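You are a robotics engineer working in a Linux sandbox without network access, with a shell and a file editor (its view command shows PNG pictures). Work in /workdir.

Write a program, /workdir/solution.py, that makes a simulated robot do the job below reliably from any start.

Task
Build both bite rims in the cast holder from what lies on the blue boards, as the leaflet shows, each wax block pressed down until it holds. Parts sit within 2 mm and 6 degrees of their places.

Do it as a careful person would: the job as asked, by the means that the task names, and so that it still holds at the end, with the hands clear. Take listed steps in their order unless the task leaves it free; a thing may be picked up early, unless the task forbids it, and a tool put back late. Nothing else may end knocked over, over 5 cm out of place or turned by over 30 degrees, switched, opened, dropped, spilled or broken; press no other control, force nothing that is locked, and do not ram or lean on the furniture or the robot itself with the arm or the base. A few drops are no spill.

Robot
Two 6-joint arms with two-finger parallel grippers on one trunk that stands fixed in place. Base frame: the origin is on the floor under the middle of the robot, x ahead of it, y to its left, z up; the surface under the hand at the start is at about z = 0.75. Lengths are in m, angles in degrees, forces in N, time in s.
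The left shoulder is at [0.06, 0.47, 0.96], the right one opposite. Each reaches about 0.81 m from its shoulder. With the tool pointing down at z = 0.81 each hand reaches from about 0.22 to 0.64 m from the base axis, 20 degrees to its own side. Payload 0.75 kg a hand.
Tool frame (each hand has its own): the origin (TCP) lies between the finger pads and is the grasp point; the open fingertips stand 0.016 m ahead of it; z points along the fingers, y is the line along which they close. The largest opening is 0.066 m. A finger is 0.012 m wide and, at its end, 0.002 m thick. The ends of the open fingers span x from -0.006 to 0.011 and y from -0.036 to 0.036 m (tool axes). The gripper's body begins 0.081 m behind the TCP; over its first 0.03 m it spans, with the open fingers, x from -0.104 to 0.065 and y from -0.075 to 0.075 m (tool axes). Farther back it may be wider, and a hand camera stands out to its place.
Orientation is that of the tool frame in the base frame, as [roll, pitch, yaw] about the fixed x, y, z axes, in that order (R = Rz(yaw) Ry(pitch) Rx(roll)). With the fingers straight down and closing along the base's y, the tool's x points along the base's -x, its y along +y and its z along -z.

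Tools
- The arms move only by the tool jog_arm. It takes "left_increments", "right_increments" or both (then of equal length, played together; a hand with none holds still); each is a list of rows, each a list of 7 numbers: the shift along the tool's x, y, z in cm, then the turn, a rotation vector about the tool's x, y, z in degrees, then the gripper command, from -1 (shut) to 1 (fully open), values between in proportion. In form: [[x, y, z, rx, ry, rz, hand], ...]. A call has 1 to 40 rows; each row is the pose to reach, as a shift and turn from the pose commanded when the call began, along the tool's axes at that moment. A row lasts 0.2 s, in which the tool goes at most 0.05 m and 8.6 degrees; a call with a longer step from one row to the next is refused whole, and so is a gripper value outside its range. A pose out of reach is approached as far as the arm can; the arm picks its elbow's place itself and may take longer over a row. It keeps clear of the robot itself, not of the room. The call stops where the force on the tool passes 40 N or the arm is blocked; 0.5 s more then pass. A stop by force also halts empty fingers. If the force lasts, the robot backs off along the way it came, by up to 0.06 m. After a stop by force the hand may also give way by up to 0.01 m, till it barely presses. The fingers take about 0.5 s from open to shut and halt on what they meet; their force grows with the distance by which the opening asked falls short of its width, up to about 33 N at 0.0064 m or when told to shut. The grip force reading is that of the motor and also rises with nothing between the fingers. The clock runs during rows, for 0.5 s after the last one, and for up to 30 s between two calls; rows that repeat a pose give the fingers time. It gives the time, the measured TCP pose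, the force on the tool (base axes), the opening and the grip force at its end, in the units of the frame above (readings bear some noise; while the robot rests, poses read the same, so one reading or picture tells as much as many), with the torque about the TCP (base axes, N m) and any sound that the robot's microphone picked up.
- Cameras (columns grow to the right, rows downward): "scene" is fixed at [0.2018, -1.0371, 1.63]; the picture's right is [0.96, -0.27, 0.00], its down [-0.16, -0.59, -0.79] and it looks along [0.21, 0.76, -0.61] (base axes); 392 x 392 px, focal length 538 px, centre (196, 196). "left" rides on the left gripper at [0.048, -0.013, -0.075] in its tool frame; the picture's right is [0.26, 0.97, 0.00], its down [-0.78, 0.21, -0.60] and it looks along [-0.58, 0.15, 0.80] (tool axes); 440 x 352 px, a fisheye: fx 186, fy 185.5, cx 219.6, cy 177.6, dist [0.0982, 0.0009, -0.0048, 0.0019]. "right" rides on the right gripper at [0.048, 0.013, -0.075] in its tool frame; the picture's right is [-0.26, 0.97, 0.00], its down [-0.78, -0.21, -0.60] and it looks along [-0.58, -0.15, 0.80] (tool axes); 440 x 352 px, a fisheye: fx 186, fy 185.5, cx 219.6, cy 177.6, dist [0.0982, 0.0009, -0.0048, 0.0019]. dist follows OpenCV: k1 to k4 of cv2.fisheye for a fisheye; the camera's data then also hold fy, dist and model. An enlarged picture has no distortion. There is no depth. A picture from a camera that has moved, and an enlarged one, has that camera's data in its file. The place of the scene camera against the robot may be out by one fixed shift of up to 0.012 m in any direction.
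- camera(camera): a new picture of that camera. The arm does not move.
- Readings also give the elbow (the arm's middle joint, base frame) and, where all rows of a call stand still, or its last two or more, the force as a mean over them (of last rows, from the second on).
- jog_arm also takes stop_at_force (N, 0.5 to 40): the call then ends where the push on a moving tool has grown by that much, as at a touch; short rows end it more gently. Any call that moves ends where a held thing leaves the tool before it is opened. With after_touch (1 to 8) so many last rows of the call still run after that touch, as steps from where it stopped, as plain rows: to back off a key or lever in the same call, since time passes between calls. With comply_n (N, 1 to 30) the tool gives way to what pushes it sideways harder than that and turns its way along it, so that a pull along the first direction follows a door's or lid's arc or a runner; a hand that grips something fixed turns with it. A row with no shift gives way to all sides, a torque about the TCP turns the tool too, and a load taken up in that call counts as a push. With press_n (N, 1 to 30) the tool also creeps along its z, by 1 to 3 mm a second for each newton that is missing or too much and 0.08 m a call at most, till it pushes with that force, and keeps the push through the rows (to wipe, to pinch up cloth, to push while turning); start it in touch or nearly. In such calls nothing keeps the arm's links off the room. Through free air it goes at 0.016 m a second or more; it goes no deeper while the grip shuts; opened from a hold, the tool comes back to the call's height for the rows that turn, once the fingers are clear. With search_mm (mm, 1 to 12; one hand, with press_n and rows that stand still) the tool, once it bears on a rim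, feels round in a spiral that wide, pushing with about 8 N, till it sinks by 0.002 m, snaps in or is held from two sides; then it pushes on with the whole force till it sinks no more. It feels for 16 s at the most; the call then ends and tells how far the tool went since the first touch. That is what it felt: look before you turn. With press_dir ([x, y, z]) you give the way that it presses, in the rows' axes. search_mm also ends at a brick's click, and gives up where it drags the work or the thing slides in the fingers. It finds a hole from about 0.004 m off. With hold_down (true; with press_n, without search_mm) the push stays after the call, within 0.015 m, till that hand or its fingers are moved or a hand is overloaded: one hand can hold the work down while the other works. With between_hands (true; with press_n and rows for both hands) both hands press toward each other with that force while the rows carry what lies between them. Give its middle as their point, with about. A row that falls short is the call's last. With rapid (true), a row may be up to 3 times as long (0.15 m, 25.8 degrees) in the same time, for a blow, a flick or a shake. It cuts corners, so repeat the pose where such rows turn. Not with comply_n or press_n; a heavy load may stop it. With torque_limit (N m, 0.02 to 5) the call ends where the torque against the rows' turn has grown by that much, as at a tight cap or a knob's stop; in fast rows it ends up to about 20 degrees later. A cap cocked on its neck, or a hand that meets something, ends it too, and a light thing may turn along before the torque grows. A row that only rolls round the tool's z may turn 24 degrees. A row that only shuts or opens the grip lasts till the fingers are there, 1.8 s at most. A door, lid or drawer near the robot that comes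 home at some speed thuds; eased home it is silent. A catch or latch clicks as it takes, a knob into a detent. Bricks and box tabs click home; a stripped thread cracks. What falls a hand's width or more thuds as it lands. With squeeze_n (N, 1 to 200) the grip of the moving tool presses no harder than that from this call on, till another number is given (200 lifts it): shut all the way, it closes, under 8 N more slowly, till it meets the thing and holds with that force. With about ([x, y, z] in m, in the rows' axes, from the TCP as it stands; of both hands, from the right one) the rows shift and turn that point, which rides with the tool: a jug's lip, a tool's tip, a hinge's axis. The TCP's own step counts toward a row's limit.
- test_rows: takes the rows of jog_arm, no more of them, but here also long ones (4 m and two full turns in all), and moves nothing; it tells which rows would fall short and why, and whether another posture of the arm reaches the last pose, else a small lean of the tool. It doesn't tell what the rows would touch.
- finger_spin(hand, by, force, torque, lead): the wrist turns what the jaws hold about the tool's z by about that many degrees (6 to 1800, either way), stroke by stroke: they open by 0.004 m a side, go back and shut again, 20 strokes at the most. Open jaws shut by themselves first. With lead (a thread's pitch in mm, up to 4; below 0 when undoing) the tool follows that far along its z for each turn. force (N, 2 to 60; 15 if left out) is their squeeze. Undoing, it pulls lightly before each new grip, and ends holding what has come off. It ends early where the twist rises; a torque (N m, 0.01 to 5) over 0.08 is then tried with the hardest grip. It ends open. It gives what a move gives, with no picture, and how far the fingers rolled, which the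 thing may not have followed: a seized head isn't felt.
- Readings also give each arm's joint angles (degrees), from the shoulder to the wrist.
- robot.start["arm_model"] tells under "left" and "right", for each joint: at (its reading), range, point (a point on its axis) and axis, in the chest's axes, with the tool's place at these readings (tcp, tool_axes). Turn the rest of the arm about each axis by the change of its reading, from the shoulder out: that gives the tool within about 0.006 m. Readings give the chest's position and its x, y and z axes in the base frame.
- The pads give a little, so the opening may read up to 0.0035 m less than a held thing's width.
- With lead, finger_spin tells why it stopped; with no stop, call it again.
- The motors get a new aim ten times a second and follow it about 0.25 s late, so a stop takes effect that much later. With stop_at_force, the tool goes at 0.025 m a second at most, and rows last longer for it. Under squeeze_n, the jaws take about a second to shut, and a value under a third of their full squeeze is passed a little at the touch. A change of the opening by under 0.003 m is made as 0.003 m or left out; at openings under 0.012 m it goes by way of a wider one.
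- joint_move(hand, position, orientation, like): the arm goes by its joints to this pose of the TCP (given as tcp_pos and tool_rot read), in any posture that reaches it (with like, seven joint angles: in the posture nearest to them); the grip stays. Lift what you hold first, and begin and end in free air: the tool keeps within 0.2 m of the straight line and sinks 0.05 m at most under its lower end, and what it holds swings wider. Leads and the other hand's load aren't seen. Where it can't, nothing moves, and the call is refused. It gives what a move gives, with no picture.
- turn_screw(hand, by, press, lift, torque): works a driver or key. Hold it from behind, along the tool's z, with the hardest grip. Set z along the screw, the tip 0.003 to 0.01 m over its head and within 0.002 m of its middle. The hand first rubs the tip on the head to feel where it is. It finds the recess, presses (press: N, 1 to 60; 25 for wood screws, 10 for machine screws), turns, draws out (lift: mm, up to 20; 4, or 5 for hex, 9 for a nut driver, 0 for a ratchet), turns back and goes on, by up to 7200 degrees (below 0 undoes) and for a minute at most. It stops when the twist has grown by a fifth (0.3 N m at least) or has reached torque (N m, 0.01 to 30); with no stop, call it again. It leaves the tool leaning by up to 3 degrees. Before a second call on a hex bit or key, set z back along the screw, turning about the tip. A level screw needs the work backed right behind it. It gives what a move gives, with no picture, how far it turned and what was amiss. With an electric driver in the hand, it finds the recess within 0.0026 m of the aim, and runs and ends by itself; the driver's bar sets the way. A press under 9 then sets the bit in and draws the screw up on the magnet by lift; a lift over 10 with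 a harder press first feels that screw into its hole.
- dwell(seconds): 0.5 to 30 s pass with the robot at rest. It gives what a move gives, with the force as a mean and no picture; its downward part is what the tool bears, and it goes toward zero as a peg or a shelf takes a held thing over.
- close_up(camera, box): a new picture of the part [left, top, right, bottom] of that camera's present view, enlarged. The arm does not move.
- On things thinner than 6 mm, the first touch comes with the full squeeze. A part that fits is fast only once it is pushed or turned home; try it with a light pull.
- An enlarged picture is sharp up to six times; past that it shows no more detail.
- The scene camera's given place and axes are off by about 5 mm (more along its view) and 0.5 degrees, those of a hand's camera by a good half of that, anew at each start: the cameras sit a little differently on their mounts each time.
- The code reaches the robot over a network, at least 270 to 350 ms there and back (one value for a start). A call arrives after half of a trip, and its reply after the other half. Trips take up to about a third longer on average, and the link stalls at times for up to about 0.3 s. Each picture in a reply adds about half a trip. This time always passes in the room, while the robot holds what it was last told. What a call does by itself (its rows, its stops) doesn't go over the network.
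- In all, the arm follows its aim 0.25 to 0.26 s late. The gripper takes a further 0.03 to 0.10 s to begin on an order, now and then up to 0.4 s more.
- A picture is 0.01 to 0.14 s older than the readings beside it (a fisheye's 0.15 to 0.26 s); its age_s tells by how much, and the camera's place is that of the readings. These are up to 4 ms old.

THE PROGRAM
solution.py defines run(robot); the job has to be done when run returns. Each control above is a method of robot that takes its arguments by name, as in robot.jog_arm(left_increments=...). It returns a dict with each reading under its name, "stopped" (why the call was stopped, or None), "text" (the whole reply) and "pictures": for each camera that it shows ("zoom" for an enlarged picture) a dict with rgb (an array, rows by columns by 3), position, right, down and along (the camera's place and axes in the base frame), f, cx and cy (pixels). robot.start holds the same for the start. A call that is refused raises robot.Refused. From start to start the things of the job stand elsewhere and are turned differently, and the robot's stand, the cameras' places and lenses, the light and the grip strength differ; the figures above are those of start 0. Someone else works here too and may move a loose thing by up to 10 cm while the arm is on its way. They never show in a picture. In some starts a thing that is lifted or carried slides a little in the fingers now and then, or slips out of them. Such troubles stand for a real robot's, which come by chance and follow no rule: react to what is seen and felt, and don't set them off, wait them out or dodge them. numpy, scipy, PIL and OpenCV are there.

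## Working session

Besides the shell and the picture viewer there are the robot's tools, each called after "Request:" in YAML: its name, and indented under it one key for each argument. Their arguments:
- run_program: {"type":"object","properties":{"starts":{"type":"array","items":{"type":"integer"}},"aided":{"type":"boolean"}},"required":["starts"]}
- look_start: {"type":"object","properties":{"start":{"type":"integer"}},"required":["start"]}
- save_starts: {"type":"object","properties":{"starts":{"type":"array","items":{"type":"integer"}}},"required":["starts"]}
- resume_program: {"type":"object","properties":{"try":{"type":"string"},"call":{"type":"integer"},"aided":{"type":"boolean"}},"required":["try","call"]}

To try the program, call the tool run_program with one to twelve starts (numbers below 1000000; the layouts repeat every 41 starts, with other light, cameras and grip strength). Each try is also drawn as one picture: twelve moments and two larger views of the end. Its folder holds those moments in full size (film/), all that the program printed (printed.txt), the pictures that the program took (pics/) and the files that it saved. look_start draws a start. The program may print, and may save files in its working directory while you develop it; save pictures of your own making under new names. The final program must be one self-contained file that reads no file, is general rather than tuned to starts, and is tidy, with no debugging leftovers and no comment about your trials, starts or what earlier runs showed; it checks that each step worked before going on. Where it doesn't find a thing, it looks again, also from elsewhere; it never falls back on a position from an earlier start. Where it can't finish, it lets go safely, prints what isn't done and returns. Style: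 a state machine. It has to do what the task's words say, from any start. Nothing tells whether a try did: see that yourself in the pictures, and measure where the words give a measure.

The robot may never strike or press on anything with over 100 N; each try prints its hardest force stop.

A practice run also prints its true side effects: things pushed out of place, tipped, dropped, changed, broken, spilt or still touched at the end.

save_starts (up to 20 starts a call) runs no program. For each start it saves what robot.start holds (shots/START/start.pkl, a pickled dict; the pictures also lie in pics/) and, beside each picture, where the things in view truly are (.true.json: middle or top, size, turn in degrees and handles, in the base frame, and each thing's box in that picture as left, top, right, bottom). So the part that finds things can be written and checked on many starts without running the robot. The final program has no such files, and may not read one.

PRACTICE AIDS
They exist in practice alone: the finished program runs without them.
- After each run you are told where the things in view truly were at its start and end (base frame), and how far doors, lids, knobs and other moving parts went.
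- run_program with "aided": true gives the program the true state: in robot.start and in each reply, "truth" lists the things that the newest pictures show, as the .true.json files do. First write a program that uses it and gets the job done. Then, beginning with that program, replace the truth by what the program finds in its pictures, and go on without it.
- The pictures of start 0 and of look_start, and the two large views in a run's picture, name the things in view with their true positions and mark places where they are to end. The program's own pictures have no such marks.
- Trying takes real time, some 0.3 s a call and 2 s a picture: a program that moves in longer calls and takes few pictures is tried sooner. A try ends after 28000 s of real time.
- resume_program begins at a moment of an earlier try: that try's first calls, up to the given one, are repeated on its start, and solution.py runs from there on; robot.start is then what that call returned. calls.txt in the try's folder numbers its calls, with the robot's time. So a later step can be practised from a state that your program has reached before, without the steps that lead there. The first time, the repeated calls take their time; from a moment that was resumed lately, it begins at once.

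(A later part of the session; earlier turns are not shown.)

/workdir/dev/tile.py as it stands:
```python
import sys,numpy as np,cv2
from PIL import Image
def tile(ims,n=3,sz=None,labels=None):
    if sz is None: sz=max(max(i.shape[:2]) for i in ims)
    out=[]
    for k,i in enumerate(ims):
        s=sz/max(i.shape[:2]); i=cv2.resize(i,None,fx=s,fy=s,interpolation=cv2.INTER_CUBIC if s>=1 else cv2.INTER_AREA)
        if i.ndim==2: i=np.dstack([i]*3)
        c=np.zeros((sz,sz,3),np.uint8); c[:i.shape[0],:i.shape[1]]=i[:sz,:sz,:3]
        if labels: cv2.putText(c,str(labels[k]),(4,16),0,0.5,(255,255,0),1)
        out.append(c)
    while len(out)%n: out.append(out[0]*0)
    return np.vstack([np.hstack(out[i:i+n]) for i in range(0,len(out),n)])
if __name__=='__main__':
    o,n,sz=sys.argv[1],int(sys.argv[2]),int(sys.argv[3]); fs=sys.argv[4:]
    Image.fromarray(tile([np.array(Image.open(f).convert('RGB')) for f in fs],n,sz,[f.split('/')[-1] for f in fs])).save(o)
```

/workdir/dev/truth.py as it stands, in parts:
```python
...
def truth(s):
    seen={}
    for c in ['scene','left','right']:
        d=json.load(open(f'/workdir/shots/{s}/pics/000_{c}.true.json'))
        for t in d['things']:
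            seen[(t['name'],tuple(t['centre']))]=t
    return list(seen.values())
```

```bash
cd /workdir && cat src/f_arm.py; cat dev/hook.py dev/build.sh dev/vis.py
```

```text
# ------------------------------------------------------------------ arms

UPPER_ARM, FOREARM, HAND = np.array([0.05955, 0, 0.3]), 0.3, 0.19974
DOWN = rot(0, 180)
TIP = np.array([3.3, 0, 16.3]) * MM
WIDEST = 66 * MM
BODY = np.array([(x, y, z) for z in (-0.081, -0.111)
                 for x, half in ((0.065, 0.03), (0.02, 0.075), (-0.03, 0.075), (-0.067, 0.04), (-0.104, 0.03))
                 for y in (-half, 0, half)])
TABLE = 0.75
CRUISE = TABLE + 0.085


class Setback(Exception):
    """A step did not work out as planned."""


def forward(q):
    """The tool's pose in the shoulder's frame."""
    R = rot(2, q[0]) @ rot(1, q[1])
    elbow = R @ UPPER_ARM
    R = R @ rot(1, q[2])
    wrist = elbow + FOREARM * R[:, 2]
    R = R @ rot(2, q[3]) @ rot(1, q[4]) @ rot(2, q[5])
    return pose(wrist + HAND * R[:, 2], R)


def inverse(T):
    """Joint angles for one or many tool poses in the shoulder's frame."""
    R = T[..., :3, :3]
    x, y, z = np.moveaxis(T[..., :3, 3] - HAND * R[..., 2], -1, 0)
    upper, crank = np.linalg.norm(UPPER_ARM), math.atan2(UPPER_ARM[0], UPPER_ARM[2])
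    bend = np.arccos(np.clip((x * x + y * y + z * z - upper ** 2 - FOREARM ** 2) / (2 * upper * FOREARM), -1, 1))
    waist = np.arctan2(y, x)
    rise = np.arctan2(np.hypot(x, y), z) - np.arctan2(FOREARM * np.sin(bend), upper + FOREARM * np.cos(bend))
    along = np.stack([np.cos(waist) * np.sin(rise + bend), np.sin(waist) * np.sin(rise + bend),
                      np.cos(rise + bend)], -1)
    side = np.stack([-np.sin(waist), np.cos(waist), 0 * waist], -1)
    M = np.stack([np.cross(side, along), side, along], -2) @ R
    return np.degrees(np.stack([waist, rise - crank, bend + crank, np.arctan2(M[..., 1, 2], M[..., 0, 2]),
                                np.arccos(np.clip(M[..., 2, 2], -1, 1)), np.arctan2(M[..., 2, 1], -M[..., 2, 0])], -1))


def strain(q):
    """How awkward one or many postures are; infinite beyond the limits."""
    low, high = np.array([-100, -70, 37, -110, 14, -168]), np.array([100, 68, 158, 110, 120, 168])
    cost = (np.maximum(62 - q[..., 2], 0) / 12) ** 2 + (np.maximum(q[..., 2] - 135, 0) / 10) ** 2
    cost = cost + (np.maximum(30 - q[..., 4], 0) / 12) ** 2 + (np.maximum(abs(q[..., 5]) - 145, 0) / 15) ** 2
    return np.where(((q > low) & (q < high)).all(-1), cost, np.inf)


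def steps_between(A, B, shift, turn):
    between = inv(A) @ B
    return max(math.ceil(np.linalg.norm(between[:3, 3]) / shift), math.ceil(angle_of(between) / turn), 1)


class Arm:
    """One arm with its hand and camera. Poses are true ones: the readings corrected by `errors`."""

    ERROR_SPREAD = np.r_[0.5, 0.5, 0.5, 2.5, 1.2, 3, spread([6, 6, 4], 0.5), spread(3.5, 0.25)]
    FRICTION = np.array([0.12, 0.95, 0.32, 0.16, 0.18, 0.1])
    STIFFNESS = np.array([6.0, 4.6, 4.0, 1.2, 1.6, 0.5])
    SCATTER = np.array([0.55, 0.55, 0.55, 0.12, 0.12, 0.12])

    def __init__(self, robot, side):
        self.robot, self.side = robot, side
        self.sign = 1 if side == "left" else -1
        self.shoulder = pose(np.add(robot.start["arm_model"][side]["point"][1], robot.start["chest position"]))
        self.errors = np.zeros(18)
        self.friction = np.array([self.FRICTION, self.FRICTION])
        self.gain, self.opening, self.aim = white_balance(robot.start["pictures"][side]), WIDEST, None
        self.read(robot.start)
        shot = robot.start["pictures"][side]
        u, _, vt = np.linalg.svd(np.c_[shot["right"], shot["down"], shot["along"]])
        self.mount = inv(self.measured) @ pose(shot["position"], u @ vt)

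    def read(self, reply):
        roll, pitch, yaw = reply[f"{self.side}_tool_rot"]
        self.measured = pose(reply[f"{self.side}_tcp_pos"], rot(2, yaw) @ rot(1, pitch) @ rot(0, roll))
        self.q = inverse(inv(self.shoulder) @ self.measured)
        self.width, self.reply = reply[f"{self.side}_grip_width"], reply

    # -- geometry

    def tool(self, q=None):
        return self.shoulder @ untwist(self.errors[6:12]) @ forward((self.q if q is None else q) + self.errors[:6])

    def lens(self):
        """The camera's pose in the tool's frame."""
        return self.mount @ untwist(self.errors[12:])

    def camera(self, q=None):
        return self.tool(q) @ self.lens()

    def joints(self, T):
        return inverse(inv(self.shoulder @ untwist(self.errors[6:12])) @ T) - self.errors[:6]

    def jacobian(self, point):
        """Shift of a point of the tool (mm) and its turn (degrees), for one degree of each joint."""
        T = self.tool()
        nudged = [self.tool(self.q + 0.01 * axis) for axis in np.eye(6)]
        return np.array([gap_between(T, U, point) for U in nudged]).T / 0.01

    def hull(self):
        return np.r_[BODY, [TIP + [0, side * self.width / 2, 0] for side in (1, -1)]]

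    def fingers(self):
        return Body(fingers_shape(round(self.width / MM)), inv(self.lens()), fixed=True)

    # -- moving

    def sync(self):
        """Makes the commanded pose a known one: the present."""
        reading, T = self.reply, self.measured
        self.read(self.robot.joint_move(hand=self.side, position=reading[f"{self.side}_tcp_pos"],
                                        orientation=reading[f"{self.side}_tool_rot"],
                                        like=reading[f"{self.side}_joint angles"]))
        self.aim = T

    @staticmethod
    def sag(q):
        """How far the commands must lie from a posture to bear the arm's weight there."""
        T, lowered = forward(np.r_[0, q[1:]]), forward(np.r_[0, q[1:]] + [0, 0, 0, 0, 90, 0])
        roll = math.sin(math.radians(q[1] + q[2])) * math.sin(math.radians(q[3])) * math.sin(math.radians(q[4]))
        return np.array([0, -2.2 * T[0, 3], -0.48, 0.55 * roll, 0.4 * lowered[2, 2], 0])

    def play(self, commands):
        """Sends joint commands as rows of tool poses."""
        poses, last = [], inverse(inv(self.shoulder) @ self.aim)
        for command in commands:
            count = steps_between(forward(last), forward(command), 0.04, 7.5)
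            poses += [self.shoulder @ forward(q) for q in np.linspace(last, command, count + 1)[1:]]
            last = command
        grip = float(np.interp(self.opening / MM, [0, 26, 66], [-1, -0.2, 1]))
        for first in range(0, len(poses), 40):
            batch = poses[first:first + 40]
            rows = [(twist(inv(self.aim) @ T) / spread(10, 1)).tolist() + [grip] for T in batch]
            self.read(self.robot.jog_arm(**{f"{self.side}_increments": rows}))
            self.aim = self.measured if self.reply["stopped"] else batch[-1]
            if self.reply["stopped"]:
                raise Setback(f"the {self.side} arm was stopped")

    def follow(self, path, learn=False):
        """Follows joint postures, commanding each joint as far ahead as its friction holds it back."""
        commands, last = [], self.q
        for q in path:
            way = np.sign(q - last) * (abs(q - self.q) > 0.05)
            commands.append(q + self.sag(q) + way * np.where(way > 0, *self.friction))
            last = q
        self.play(commands + [commands[-1]] * 2 + [last + self.sag(last)])
        if learn:
            short = np.clip(way * (last - self.q), -0.3, 0.3)
            self.friction += 0.2 * short * [way > 0, way < 0]
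            self.friction = np.clip(self.friction, 0.2 * self.FRICTION, 2.5 * self.FRICTION)

    def line(self, A, B, step):
        """Postures along the straight way between two tool poses."""
        turn = twist(inv(A) @ B) * [0, 0, 0, 1, 1, 1]
        return [self.joints(shifted(A @ untwist(share * turn), share * (B - A)[:3, 3]))
                for share in np.linspace(0, 1, steps_between(A, B, step, 5) + 1)[1:]]

    def slide(self, T, step=0.01):
        self.follow(self.line(self.tool(), T, step))

    def travel(self, T, load=np.zeros((0, 3))):
        """Goes up, across and down to a tool pose, no farther out than it starts or ends."""
        hull, start = np.r_[self.hull(), load], self.tool()
        outmost = max(apply(start, hull)[:, 0].max(), apply(T, hull)[:, 0].max(), 0.6)

        def clear(U):
            points = apply(U, hull)
            return shifted(U, [min(outmost - points[:, 0].max(), 0), 0, max(CRUISE - points[:, 2].min(), 0)])

        first, last = self.joints(clear(start)), self.joints(clear(T))
        count = max(math.ceil((abs(last - first) / [3, 3, 4, 6, 6, 7]).max()), 1)
        across = [self.joints(clear(self.tool(q))) for q in np.linspace(first, last, count + 1)[1:]]
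        self.follow(self.line(start, clear(start), 0.015) + across + self.line(clear(T), T, 0.015))

    def correction(self, T, point, weights):
        """The joint change toward a tool pose that leaves the least error, given that each moved joint adds some."""
        J, gap = self.jacobian(point), gap_between(self.tool(), T, point) * weights
        scatter = np.c_[np.linalg.solve(J, np.diag(self.SCATTER)), np.diag(0.04 + 0.1 * self.FRICTION)]
        options = []
        for moved in itertools.product((0, 1), repeat=6):
            used = J * weights[:, None] * moved
            change = np.linalg.solve(used.T @ used + 0.002 * np.eye(6), used.T @ gap)
            options.append((((gap - used @ change) ** 2).sum() + 0.6 * ((used @ scatter) ** 2).sum(), change))
        return min(options[1:], key=lambda option: option[0])[1]

    def settle(self, T, point=TIP, tolerance=0.7, tries=10):
        """Corrects until a point of the tool is within so many mm of where the tool pose puts it, if it can."""
        weights = np.array([1, 1, 0.5, 0.3, 0.3, 0.45])
        for attempt in range(tries + 1):
            error = np.linalg.norm(gap_between(self.tool(), T, point) * weights)
            if error < tolerance * (1 + attempt / tries) or attempt == tries:
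                return error
            self.follow([self.q + self.correction(T, point, weights)], learn=True)

    def press(self, newtons, point, hold=3):
        """Pushes a point of the tool straight down on what it touches, by aiming each joint past its place."""
        give = -newtons * MM * np.degrees(self.jacobian(point)[2]) / self.STIFFNESS
        rest = self.q + self.sag(self.q) + self.FRICTION * np.clip(give / 0.2, -1, 1)
        shares = np.r_[np.linspace(0, 1, math.ceil(newtons / 4) + 1)[1:], [1] * hold]
        self.play([rest + share * give for share in shares])

    def grip(self, opening):
        self.opening = min(opening, WIDEST)
        self.play([self.q + self.sag(self.q)] * 4)

    def park(self):
        self.travel(pose([0.3, self.sign * 0.47, 1.0], rot(2, 180) @ DOWN))

    # -- looking

    def picture(self):
        return Picture(self.robot.camera(camera=self.side)["pictures"][self.side], self.gain, self.camera())

    def close_up(self, wide, points):
        """An enlarged picture of these points of the room, which `wide` also shows."""
        pixels = wide.project(apply(inv(wide.T), points))
        size = np.array(wide.rgb.shape[1::-1])
        half = np.clip(np.ptp(pixels, axis=0).max() / 2 + 14, 40, 120)
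        middle = np.clip((pixels.min(0) + pixels.max(0)) / 2, half + size * 0.04, size * 0.96 - half)
        box = [int(edge) for edge in (*(middle - half), *(middle + half))]
        return Picture(self.robot.close_up(camera=self.side, box=box)["pictures"]["zoom"], self.gain, wide.T)

    def view(self, target, distance, spin=0, sway=0):
        """A tool pose from which the camera sees the target past the fingers, or None."""
        x, y, _ = target - self.shoulder[:3, 3]
        gaze = unit(np.array([-0.2, 0.05 * self.sign, 1]))
        options = []
        for lean in range(-20, 56, 5):
            R = rot(2, math.degrees(math.atan2(y, x)) + 180) @ rot(1, lean) @ rot(0, sway) @ DOWN @ rot(2, spin)
            T = pose(target - R @ (distance * gaze + self.lens()[:3, 3]), R)
            points = apply(T, self.hull())
            if points[:, 2].min() > TABLE + 0.07 and points[:, 0].max() < max(0.62, target[0] + 0.06):
                options.append((strain(self.joints(T)) + (lean / 20) ** 2, T))
        cost, T = min(options, key=lambda option: option[0], default=(np.inf, None))
        return T if np.isfinite(cost) else None

# ---- development only
import pickle as _pk, time as _tm, traceback as _tb
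LOG=[];TRUTH={}
class Recorder:
    def __init__(s,robot):
        s._r=robot;s.start=robot.start;s.Refused=robot.Refused;LOG.append(dict(call='start',reply=robot.start))
    def __getattr__(s,name):
        def f(**kw):
            e=dict(call=name,kw=kw,cpu=_tm.process_time(),real=_tm.time());LOG.append(e)
            try: r=getattr(s._r,name)(**kw)
            except s.Refused as x: e['refused']=str(x);raise
            e['reply']=r;TRUTH['last']=r.get('truth',TRUTH.get('last'));return r
        return f
_run=run
def run(robot):
    try: _run(Recorder(robot))
    except Exception: _tb.print_exc()
    finally:
        for e in LOG:
            for p in e.get('reply',{}).get('pictures',{}).values(): p['rgb']=cv2.imencode('.png',np.asarray(p['rgb']))[1]
        _pk.dump(LOG,open('log.pkl','wb'));print('calls',len(LOG),'cpu %.0f'%_tm.process_time())
#!/bin/sh
cd /workdir; cat src/*.py $@ > solution.py; python -m py_compile solution.py
import sys,pickle,time,glob,os; sys.path.insert(0,'/workdir/dev')
from PIL import Image
from tile import tile
for f in sorted(glob.glob('/workdir/src/*.py')): exec(compile(open(f).read(),f,'exec'))
if 'likeness' not in globals(): exec(open('/workdir/dev/colour0.py').read())
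np.set_printoptions(precision=2,suppress=True,linewidth=200)
def u8(rgb,g=.8): return np.clip(255*(np.maximum(rgb,0)/255)**g,0,255).astype('u1')
def draw(pic,bodies,S=1,crop=None,text=None):
    im=cv2.resize(u8(pic.rgb),None,fx=S,fy=S,interpolation=cv2.INTER_CUBIC)
    tri=np.concatenate([apply(b.T,b.shape.triangles) for b in bodies]);U=[]
    for b in bodies:
        o=Outline(b,tri,[pic])
        if len(o.index)<4: continue
        o.scan([pic],1*MM);sure=o.misses(.3*MM)[1];uv=(pic.project(o.points)+.5)*S-.5
        if not b.fixed: U.append(uv)
        for p,s in zip(uv,sure): cv2.circle(im,tuple((p*16).astype(int)),int(10*S**.7),(0,255,0) if s>.5 else (255,255,0) if b.fixed else (255,0,255),-1,cv2.LINE_AA,4)
    if crop and U:
        U=np.concatenate(U);c=(U.min(0)+U.max(0))/2;h=max(np.ptp(U,axis=0).max()*.6,30);im=cv2.getRectSubPix(im,(int(2*h),int(2*h)),tuple(map(float,c)))
    return im
def show(ims,n=4,sz=440,labels=None,out='/workdir/view/a.png'): Image.fromarray(tile(ims,n,sz,labels)).save(out)
def load(run):
    L=pickle.load(open(f'/workdir/runs/{run}/log.pkl','rb'))
    for e in L:
        for p in e.get('reply',{}).get('pictures',{}).values():
            if p['rgb'].ndim<3: p['rgb']=cv2.imdecode(p['rgb'],-1)
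    return L
def true_pose(t,shape): 
    T=pose(t['centre'],rot(2,t['yaw']));return T@pose(-shape.middle)
class Rb:
    def __init__(s,L): s.start=L[0]['reply']
def replay(L):
    """yields (entry, arm) with the arm's readings up to date"""
    arms={s:Arm(Rb(L),s) for s in('left','right')}
    for e in L[1:]:
        if 'reply' not in e: continue
        if 'left_tcp_pos' in e['reply']:
            for a in arms.values(): a.read(e['reply'])
        yield e,arms
S11=[0,1,2,3,4,5,7,8,10,12,14,16]
SHAPES={'mint upper jaw cast':cast_shape('mint',False),'yellow lower jaw cast':cast_shape('yellow',True),'upper baseplate':baseplate_shape('magenta',True),'lower baseplate':baseplate_shape('brown',False),'curved wax block':curved_shape(),'straight red wax block':bar_shape('red',24),'straight pink wax block':bar_shape('pink',29)}
PAINT={k:v.paint[0] for k,v in SHAPES.items()}
def mask_of(pic,body,erode=0):
    m=np.zeros(pic.rgb.shape[:2],'u1');P=apply(body.T,body.shape.triangles)
    if (unit(P)[...,2]<.3).any() and pic.dist is None: P=P[(unit(P)[...,2]>.3).all(1)]
    for t in pic.project(P): cv2.fillConvexPoly(m,np.round(np.clip(t,-2000,2000)*16).astype(np.int32),1,8,4)
    if erode>0: m=cv2.erode(m,np.ones((2*erode+1,)*2))
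    if erode<0: m=cv2.dilate(m,np.ones((1-2*erode,)*2))
    return m>0
```

View /workdir/view/leaflet.png

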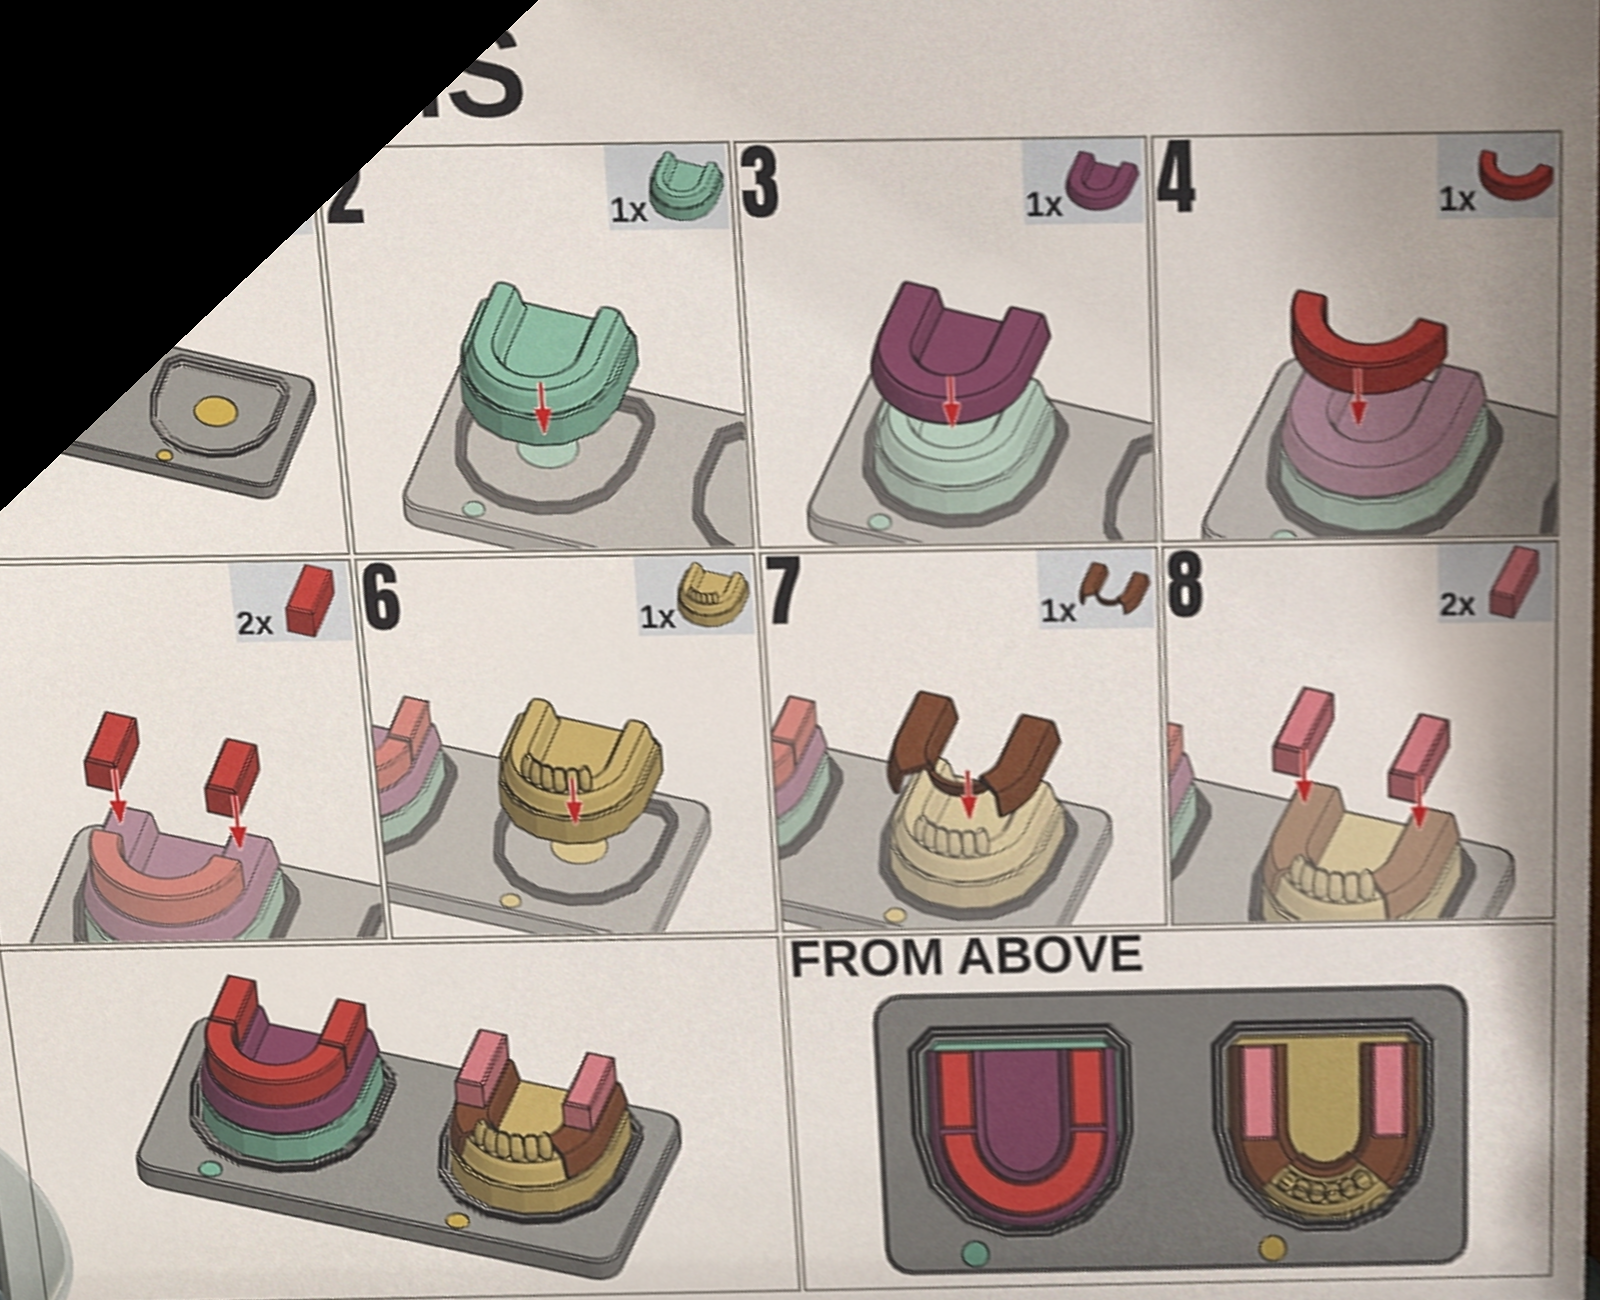

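```bash
cd /workdir && cat dev/exp7.py dev/exp8.py dev/fake.py dev/reach.py dev/truth.py dev/label.py dev/t.py dev/t2.py; ls runs runs/011* | head -60
```

```text
def run(robot):
    arms=[Arm(robot,s) for s in('left','right')]
    for a in arms: a.sync();a.park()
    h=np.array([t for t in robot.start['truth'] if 'holder' in t['name']][0]['centre'])
    for a in arms:
        for x,y in((.27,.48),(.43,.48),(.59,.48),(.59,.28),(.43,.28),(.27,.28),(.27,.08),(.43,.08),(.59,.08)):
            T=a.view(np.array([x,a.sign*y,TABLE]),.26)
            if T is None: print('no view',a.side,x,y);continue
            a.travel(T);w=a.picture();LOG[-1]['tag']='survey';tr=TRUTH['last']
            for t in tr:
                if any(k in t['name'] for k in('wax block','baseplate','jaw cast')) and abs(t['centre'][0]-x)<.08 and abs(t['centre'][1]-a.sign*y)<(.1 if y!=.48 else .1):
                    a.close_up(w,np.array(t['centre'])+np.array([[1,1,0],[-1,-1,0],[1,-1,0],[-1,1,0]])*.035);LOG[-1]['tag']='cand'
        for spin,sway,d in((0,0,.2),(-70,15,.19),(-140,-12,.21),(140,15,.2),(70,-18,.19),(10,20,.21)):
            T=a.view(h,d,spin,sway)
            if T is None: print('no calib view',a.side,spin);continue
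            a.travel(T);w=a.picture();LOG[-1]['tag']='holder';a.close_up(w,h+np.array([[1,1,0],[-1,-1,0],[1,-1,0],[-1,1,0]])*.075);LOG[-1]['tag']='holder'
        T=a.tool();e=[]
        for k in range(4):
            U=shifted(T,np.array([[5,3,-4],[-6,4,5],[3,-8,2],[0,0,0]][k])*MM);n=len(LOG);a.slide(U);e0=gap_between(a.tool(),U,TIP);a.settle(U,within=.5);e.append((np.linalg.norm(e0[:3]).round(1).item(),gap_between(a.tool(),U,TIP)[:3].round(1).tolist(),len(LOG)-n))
        print(a.side,e);a.park()
def run(robot):
    a=Arm(robot,'right');a.sync();T=pose([.45,-.1,.87],rot(2,200)@rot(1,10)@DOWN);a.travel(T);a.settle(T)
    def test(name,rows,n=10,**kw):
        X=[];robot.dwell(seconds=20)
        for k in range(n):
            a.read(robot.jog_arm(right_increments=rows,**kw));r=a.reply
            X.append(np.r_[gap_between(T,a.measured,[0,0,0]),r.get('right_mean force',r['right_contact_force'])])
        X=np.array(X);print(f'{name:14s} mean',X.mean(0).round(2),'sd',(np.diff(X,axis=0).std(0)/1.41).round(2))
    Z=[0,0,0,0,0,0,1]
    def row(v): return [float(x) for x in v]+[1]
    np.set_printoptions(suppress=True,linewidth=200)
    test('zero',[Z]*4)
    for amp in(.01,.03,.06,.12,.3): test(f'x {amp}',[row([amp,0,0,0,0,0])]+[Z]*4)
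    for amp in(.05,.2,.6): test(f'r {amp}',[row([0,0,0,0,0,amp])]+[Z]*4)
    test('small steps',[row([.02*k,0,0,0,0,0]) for k in[*range(1,16),*range(15,-1,-1)]]+[Z]*3)
    test('grip',[Z[:6]+[.5]]*2+[Z]*4)
# kinematic stand-in for the robot, to catch errors before a real try
import sys,pickle,runpy,numpy as np
from scipy.spatial.transform import Rotation as Ro
sys.path.insert(0,'/workdir/dev');from truth import truth
class Fake:
    class Refused(Exception): pass
    def __init__(s,n):
        s.start=pickle.load(open(f'/workdir/shots/{n}/start.pkl','rb'));s.start['truth']=truth(n);s.r=dict(s.start);s.t=0;s.T={}
        for k in('left','right'):
            T=np.eye(4);T[:3,3]=s.r[k+'_tcp_pos'];T[:3,:3]=Ro.from_euler('xyz',s.r[k+'_tool_rot'],degrees=True).as_matrix();s.T[k]=T
    def out(s):
        for k,T in s.T.items(): s.r[k+'_tcp_pos']=list(T[:3,3]);s.r[k+'_tool_rot']=list(Ro.from_matrix(T[:3,:3]).as_euler('xyz',degrees=True))
        return dict(s.r,stopped=None,pictures={})
    def joint_move(s,**k): return s.out()
    def jog_arm(s,**kw):
        for k in('left','right'):
            rows=kw.get(k+'_increments')
            if rows:
                P=np.eye(4);assert len(rows)<=40
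                for r in rows:
                    D=np.eye(4);D[:3,3]=np.array(r[:3])/100;D[:3,:3]=Ro.from_rotvec(r[3:6],degrees=True).as_matrix();d=np.linalg.inv(P)@D;P=D
                    assert np.linalg.norm(d[:3,3])<.05 and np.degrees(Ro.from_matrix(d[:3,:3]).magnitude())<8.6,(r,d)
                s.T[k]=s.T[k]@D;s.t+=.2*len(rows)+.9
        return s.out()
    def camera(s,camera): s.t+=.6;return dict(pictures={camera:dict(s.start['pictures'][camera])},truth=s.start['truth'])
    def close_up(s,camera,box): s.t+=.6;return dict(pictures={'zoom':dict(s.start['pictures'][camera])},truth=s.start['truth'])
if __name__=='__main__':
    import os;os.chdir('/tmp')
    for n in sys.argv[1:]: r=Fake(int(n));runpy.run_path('/workdir/solution.py')['run'](r);print(n,'time',r.t)
from vis import *
from truth import truth
import lib0
for s in range(20):
    st=pickle.load(open(f'/workdir/shots/{s}/start.pkl','rb'));tr=truth(s)
    h=[t for t in tr if 'holder' in t['name']][0];H=pose([*h['centre'][:2],.75],rot(2,h['yaw']))
    bs=[(t['centre'][:2],t['yaw']) for t in tr if 'rim board' in t['name']]
    out=''
    for side in('left','right'):
        sh=np.array(st['arm_model'][side]['point'][1])+st['chest position'];out+=' '+side[0]+':'
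        for p in ([-.045,0,.03],[-.065,.014,.045],[-.025,.014,.045],[.045,0,.03],[.025,.012,.045],[.065,.012,.045]):
            best=None
            for lean in sorted(range(-50,51,2),key=abs):
                w=apply(H,np.array(p)+[0,.205*np.sin(np.radians(lean)),.205*np.cos(np.radians(lean))])
                if np.linalg.norm(w-sh)<.58: best=lean;break
            out+='%4s'%best if best is not None else '   -'
    print('%2d'%s,h['centre'][:2],h['yaw'],out,'|',bs,sh.round(3),h['foot_top_z'][0])
import json
def truth(s):
    seen={}
    for c in ['scene','left','right']:
        d=json.load(open(f'/workdir/shots/{s}/pics/000_{c}.true.json'))
        for t in d['things']:
            seen[(t['name'],tuple(t['centre']))]=t
    return list(seen.values())
from vis import *
CAL=pickle.load(open('cal.pkl','rb'));OUT=[];ims=[];lab=[]
for s in S11:
    L=load(f'011_start{s}')
    for n,(e,arms) in enumerate(replay(L)):
        if e.get('tag') not in('cand','survey','holder'): continue
        a=arms[e['kw']['camera']];a.errors=CAL[s,a.side];shot=list(e['reply']['pictures'].values())[0];p=Picture(shot);C=a.camera();B=[]
        for t in e['reply']['truth']:
            sh=SHAPES.get(t['name']) or (HOLDER if 'holder' in t['name'] else None)
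            if sh is None: continue
            b=Body(sh,inv(C)@true_pose(t,sh));b.t=t
            if p.shows(apply(b.T,sh.middle)) and np.linalg.norm(b.T[:3,3])<.36: B.append(b)
        F=a.fingers()
        for b in B:
            T0=b.T.copy();fit([p],[b,F],[Link(None,b,T0,spread(2,1.5+b.t['tilt']))],(2,1.5,1,.5,.3));b.g=gap_between(C@T0,C@b.T,b.shape.middle)
        OUT.append(dict(s=s,side=a.side,n=n+1,tag=e['tag'],call=e['call'],shot=shot,C=C,q=a.q,F=F.T,parts=[dict(t=b.t,T=b.T,score=b.score,seen=b.seen,g=b.g) for b in B],truth=e['reply']['truth']))
pickle.dump(OUT,open('lab.pkl','wb'))
for k in SHAPES:
    for call in('close_up','camera'):
        X=[p for o in OUT if o['call']==call for p in o['parts'] if p['t']['name']==k and p['t']['tilt']==0]
        sc=np.array([p['score'] for p in X]);g=np.array([p['g'] for p in X if p['score']>.4])
        print(k,call,len(X),np.percentile(sc,[5,25,50,75]),g.mean(0),g.std(0))
from vis import *
D=pickle.load(open('lab.pkl','rb'));ims=[]
X,Y=np.meshgrid(np.arange(.85,.1,-.002),np.arange(.65,-.65,-.002),indexing='ij')
for s in (0,7,14,4):
    st=pickle.load(open(f'/workdir/shots/{s}/start.pkl','rb'));acc=np.zeros(X.shape+(3,));W=np.zeros(X.shape);ev=np.zeros((3,)+X.shape)
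    for o in D:
        if o['s']!=s or o['tag']!='survey': continue
        p=Picture(o['shot'],white_balance(st['pictures'][o['side']]),o['C']);fm=mask_of(p,Body(fingers_shape(66),o['F']),-3)
        for k,(z,paints) in enumerate(((.751,['bench']),(.759,['blue']),(.81,['bench','blue']))):
            P=apply(inv(p.T),np.dstack([X,Y,X*0+z]));ok=p.shows(P);px=p.project(P).round().astype(int);ok[ok]=~fm[px[ok][:,1],px[ok][:,0]];ok&=px[...,1]<270
            c=p.sample(P);l=np.max([likeness(c,q) for q in paints],0);ev[k]+=ok*(l>.6)*(np.linalg.norm(P,axis=2)<.45)
            if k==0: w=ok*np.linalg.norm(P,axis=2)**-12;acc+=c*w[...,None];W+=w
    ims+=[u8(acc/np.maximum(W,1e-9)[...,None]),np.dstack([np.minimum(ev[1]*60,255),np.minimum(ev[0]*60,255),np.minimum(ev[1]*60,255)]).astype('u1'),np.dstack([np.minimum(ev[2]*60,255)]*3).astype('u1')]
Image.fromarray(np.vstack([np.hstack(ims[i:i+3]) for i in range(0,len(ims),3)])).save('/workdir/view/a.png')
from vis import *
D=pickle.load(open('lab.pkl','rb'));R=pickle.load(open('find.pkl','rb'))
ims=[];lab=[]
def add(n,nm,T,txt):
    o=D[n];p=Picture(o['shot']);ims.append(draw(p,[Body(SHAPES[nm],T),Body(fingers_shape(66),o['F'],True)],1,True));lab.append(txt)
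for nm in SHAPES:
    X=[r for r in R if r['nm']==nm]
    for r in X: r['ok']=np.linalg.norm(r['err'][:2])<6 and abs(r['dy'])<12;r['v']=r['score']*(r['cov'][0]-.5*r['cov'][1])
    print(nm,'\n good',np.sort([r['v'] for r in X if r['ok']])[:12],sum(r['ok'] for r in X),'med %.2f'%np.median([r['v'] for r in X if r['ok']]),'\n bad',np.sort([r['v'] for r in X if not r['ok']])[::-1][:12],sum(not r['ok'] for r in X))
    for r in sorted([r for r in X if not r['ok']],key=lambda r:-r['v'])[:4]: add(r['n'],nm,r['T'],'B %.2f %.2f %.2f %d'%(r['score'],*r['cov'],r['dy']))
    for r in sorted([r for r in X if r['ok']],key=lambda r:r['v'])[:3]: add(r['n'],nm,r['T'],'G %.2f %.2f %.2f'%(r['score'],*r['cov']))
    for n,o in enumerate(D):
        if o['tag']=='cand':
            for q in o['parts']:
                if q['t']['name']==nm and q['score']>.3 and not any(r['ok'] and r['n']==n and np.linalg.norm(apply(r['T'],SHAPES[nm].middle)-apply(q['T'],SHAPES[nm].middle))<.015 for r in X): add(n,nm,q['T'],'MISS %d'%o['s'])
show(ims,10,190,lab)
runs:
002_start1
003_start2
004_start2
005_start2
006_start16
006_start8
007_start0
007_start1
007_start3
008_start12
008_start14
008_start15
009_start0
009_start13
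010_start13
011_start0
011_start1
011_start10
011_start12
011_start14
011_start16
011_start2
011_start3
011_start4
011_start5
011_start7
011_start8
012_start13
013_start13

runs/011_start0:
calls.txt
film
film.png
log.pkl
pics
printed.txt
solution.py

runs/011_start1:
calls.txt
film
film.png
log.pkl
pics
printed.txt
solution.py

runs/011_start10:
calls.txt
film
film.png
log.pkl
pics
printed.txt
solution.py

runs/011_start12:
calls.txt
```

View /workdir/start0/pics/000_scene.png

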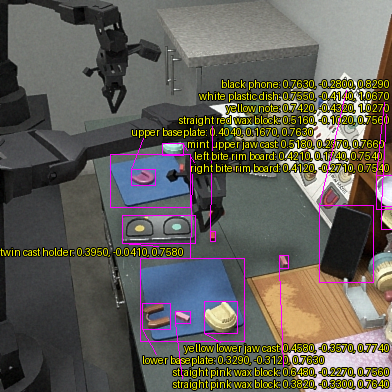

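```bash
cd /workdir/dev && cat > /tmp/l.py <<'E'
import sys;sys.path.insert(0,'/workdir/dev')
from truth import truth
ab={'mint upper jaw cast':'MC','yellow lower jaw cast':'YC','upper baseplate':'UP','lower baseplate':'LP','curved wax block':'CU','straight red wax block':'r','straight pink wax block':'p','twin cast holder':'H'}
names=set()
for s in range(20):
    tr=truth(s);o=''
    for k,v in ab.items():
        for t in tr:
            if t['name']==k: o+=' %s(%d,%d,%d%s)'%(v,t['centre'][0]*1000,t['centre'][1]*1000,t['yaw'],' T%d'%t['tilt'] if t['tilt']>2 else '')
    print(s,o)
    for t in tr:
        if t['name'] not in ab: names.add(t['name'])
print(names)
for t in truth(0): print(t['name'],t['centre'],t['size'],t['yaw'])
E
python /tmp/l.py
```

```text
0  MC(518,297,4 T8) YC(458,-357,17) UP(404,167,33) LP(329,-312,-84) CU(545,-27,-147) r(513,185,-16) r(516,-102,-15) p(648,-227,-6) p(382,-330,44) H(395,-41,169)
1  MC(362,286,99) YC(369,-260,21) UP(362,404,12) LP(487,-303,-118) CU(475,155,41 T21) r(445,402,80) r(310,6,178) p(495,-105,-80) p(374,126,68) H(524,6,148)
2  MC(298,507,153 T8) YC(279,186,-89) UP(382,377,89) LP(348,-83,-31) CU(282,302,-25) r(419,445,-69) r(482,363,-157) p(380,-234,93 T90) p(474,-171,58) H(406,120,-63)
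3  MC(496,319,54 T11) YC(550,-271,-134) UP(373,392,63) LP(360,-342,-10) CU(425,-24,-166) r(410,36,162) r(337,34,115) p(415,-84,127) p(358,-67,-9) H(522,-46,-93)
4  MC(423,201,40) YC(490,-477,128) UP(442,104,-109) LP(551,-259,-30) CU(336,314,150) r(295,260,59) r(378,-47,-5) p(368,-116,143) p(550,-323,-29) H(546,-86,1)
5  MC(530,397,92 T13) YC(551,-312,107) UP(546,312,-158) LP(434,-280,-115 T8) CU(456,40,-90) r(413,189,-148) r(497,-5,149) p(345,-223,127) p(592,-216,-172) H(590,75,84)
6  MC(502,433,-144) YC(330,-45,-158) UP(362,239,-31) LP(335,-125,-173 T16) CU(511,343,-180 T22) r(332,165,-76) r(423,260,-1) p(322,27,120) p(490,-231,-86) H(535,-6,156)
7  MC(305,455,-49 T11) YC(276,226,-175 T10) UP(248,143,-180) LP(455,-184,93) CU(213,374,80 T20) r(389,505,101) r(209,263,151) p(389,-145,164) p(232,53,-50) H(418,129,-43)
8  MC(519,361,-71 T11) YC(646,-130,-169) UP(456,202,-90) LP(499,-267,16) CU(369,413,-166) r(393,296,89) r(322,31,-149) p(373,6,48) p(327,-63,-45) H(475,18,-76)
9  MC(357,473,0) YC(331,-107,19 T11) UP(483,484,128) LP(393,-305,-167 T13) CU(376,235,146) r(377,25,80) r(310,208,100 T22) p(349,117,-124) p(512,-137,-148) H(522,54,157)
10  MC(436,377,-176) YC(644,-177,-143) UP(368,171,55) LP(344,-157,12) CU(360,-44,-154) r(487,258,26) r(376,15,-93) p(342,54,117) p(316,-357,-122 T90) H(485,-13,-84)
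11  MC(400,323,-64) YC(319,-246,-34) UP(342,142,113) LP(372,-40,-166 T13) CU(401,486,106) r(400,70,-50) r(482,-61,-136) p(315,-145,77) p(490,-140,-88 T28) H(503,58,-89)
12  MC(494,214,103) YC(379,-15,-40) UP(352,197,152) LP(422,-321,-154 T7) CU(452,426,-39) r(324,102,2) r(407,80,-19) p(366,-122,80) p(338,-218,-147) H(507,27,-88)
13  MC(435,427,6) YC(467,-50,-168 T13) UP(297,293,5) LP(397,-224,-21 T12) CU(368,546,19) r(301,518,88) r(442,63,-97) p(425,16,102) p(259,-162,-58) H(370,173,174)
14  MC(497,416,7) YC(404,-100,-57) UP(464,280,59) LP(545,-218,113) CU(350,12,59) r(387,313,169) r(404,72,122) p(331,-195,-71) p(464,-316,-43) H(542,60,155)
15  MC(485,372,-177) YC(480,-348,-10) UP(337,-37,68) LP(431,-41,-28) CU(398,235,-57) r(305,247,25) r(363,414,51) p(546,-130,-52) p(426,-266,-43) H(543,28,-92)
16  MC(385,248,-73) YC(301,-108,162 T8) UP(379,434,128) LP(485,-264,-153 T8) CU(418,153,59 T17) r(342,153,25) r(289,239,94) p(276,38,-95) p(325,7,28) H(443,8,-77)
17  MC(415,137,92 T9) YC(442,-115,6) UP(400,288,29) LP(407,-288,-21) CU(327,443,-108) r(514,330,146) r(378,400,156) p(598,-140,62) p(314,45,-43) H(438,38,179)
18  MC(505,357,-79) YC(369,-356,178 T13) UP(398,358,164) LP(522,-275,-162) CU(544,31,-155) r(472,122,165) r(440,100,14) p(441,-264,91) p(357,-195,25) H(399,-30,-135)
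19  MC(412,-18,-58) YC(417,-181,-99) UP(498,249,-178) LP(457,-361,126 T12) CU(546,156,177) r(586,263,79) r(418,63,-158) p(597,-208,-137) p(479,-280,155) H(569,-33,-40)
{'right bite rim board', 'black phone', 'kitchen scale tare button', 'top bench drawer unit drawer', 'plaster mixing spatula', 'yellow note', 'white plastic dish', 'brass flame snuffer', 'left bite rim board', 'green mixing bowl'}
twin cast holder [0.395, -0.041, 0.758] [0.176, 0.086, 0.016] 169.0
mint upper jaw cast [0.518, 0.297, 0.766] [0.058, 0.057, 0.023] 4.0
upper baseplate [0.404, 0.167, 0.763] [0.056, 0.055, 0.01] 33.0
yellow lower jaw cast [0.458, -0.357, 0.774] [0.058, 0.057, 0.032] 17.0
lower baseplate [0.329, -0.312, 0.763] [0.056, 0.045, 0.01] -84.0
curved wax block [0.545, -0.027, 0.756] [0.049, 0.026, 0.012] -147.0
straight red wax block [0.513, 0.185, 0.764] [0.01, 0.024, 0.012] -16.0
straight red wax block [0.516, -0.102, 0.756] [0.01, 0.024, 0.012] -15.0
straight pink wax block [0.648, -0.227, 0.756] [0.01, 0.029, 0.012] -6.0
straight pink wax block [0.382, -0.33, 0.764] [0.01, 0.029, 0.012] 44.0
right bite rim board [0.412, -0.271, 0.754] [0.2, 0.19, 0.008] -93.0
left bite rim board [0.421, 0.174, 0.754] [0.2, 0.19, 0.008] -86.0
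yellow note [0.742, -0.432, 1.027] [0.084, 0.058, 0.005] -90.0
white plastic dish [0.755, -0.414, 1.067] [0.094, 0.092, 0.016] -90.0
brass flame snuffer [0.577, 0.092, 0.756] [0.114, 0.017, 0.018] -100.0
black phone [0.763, -0.28, 0.829] [0.076, 0.164, 0.01] -46.0
```

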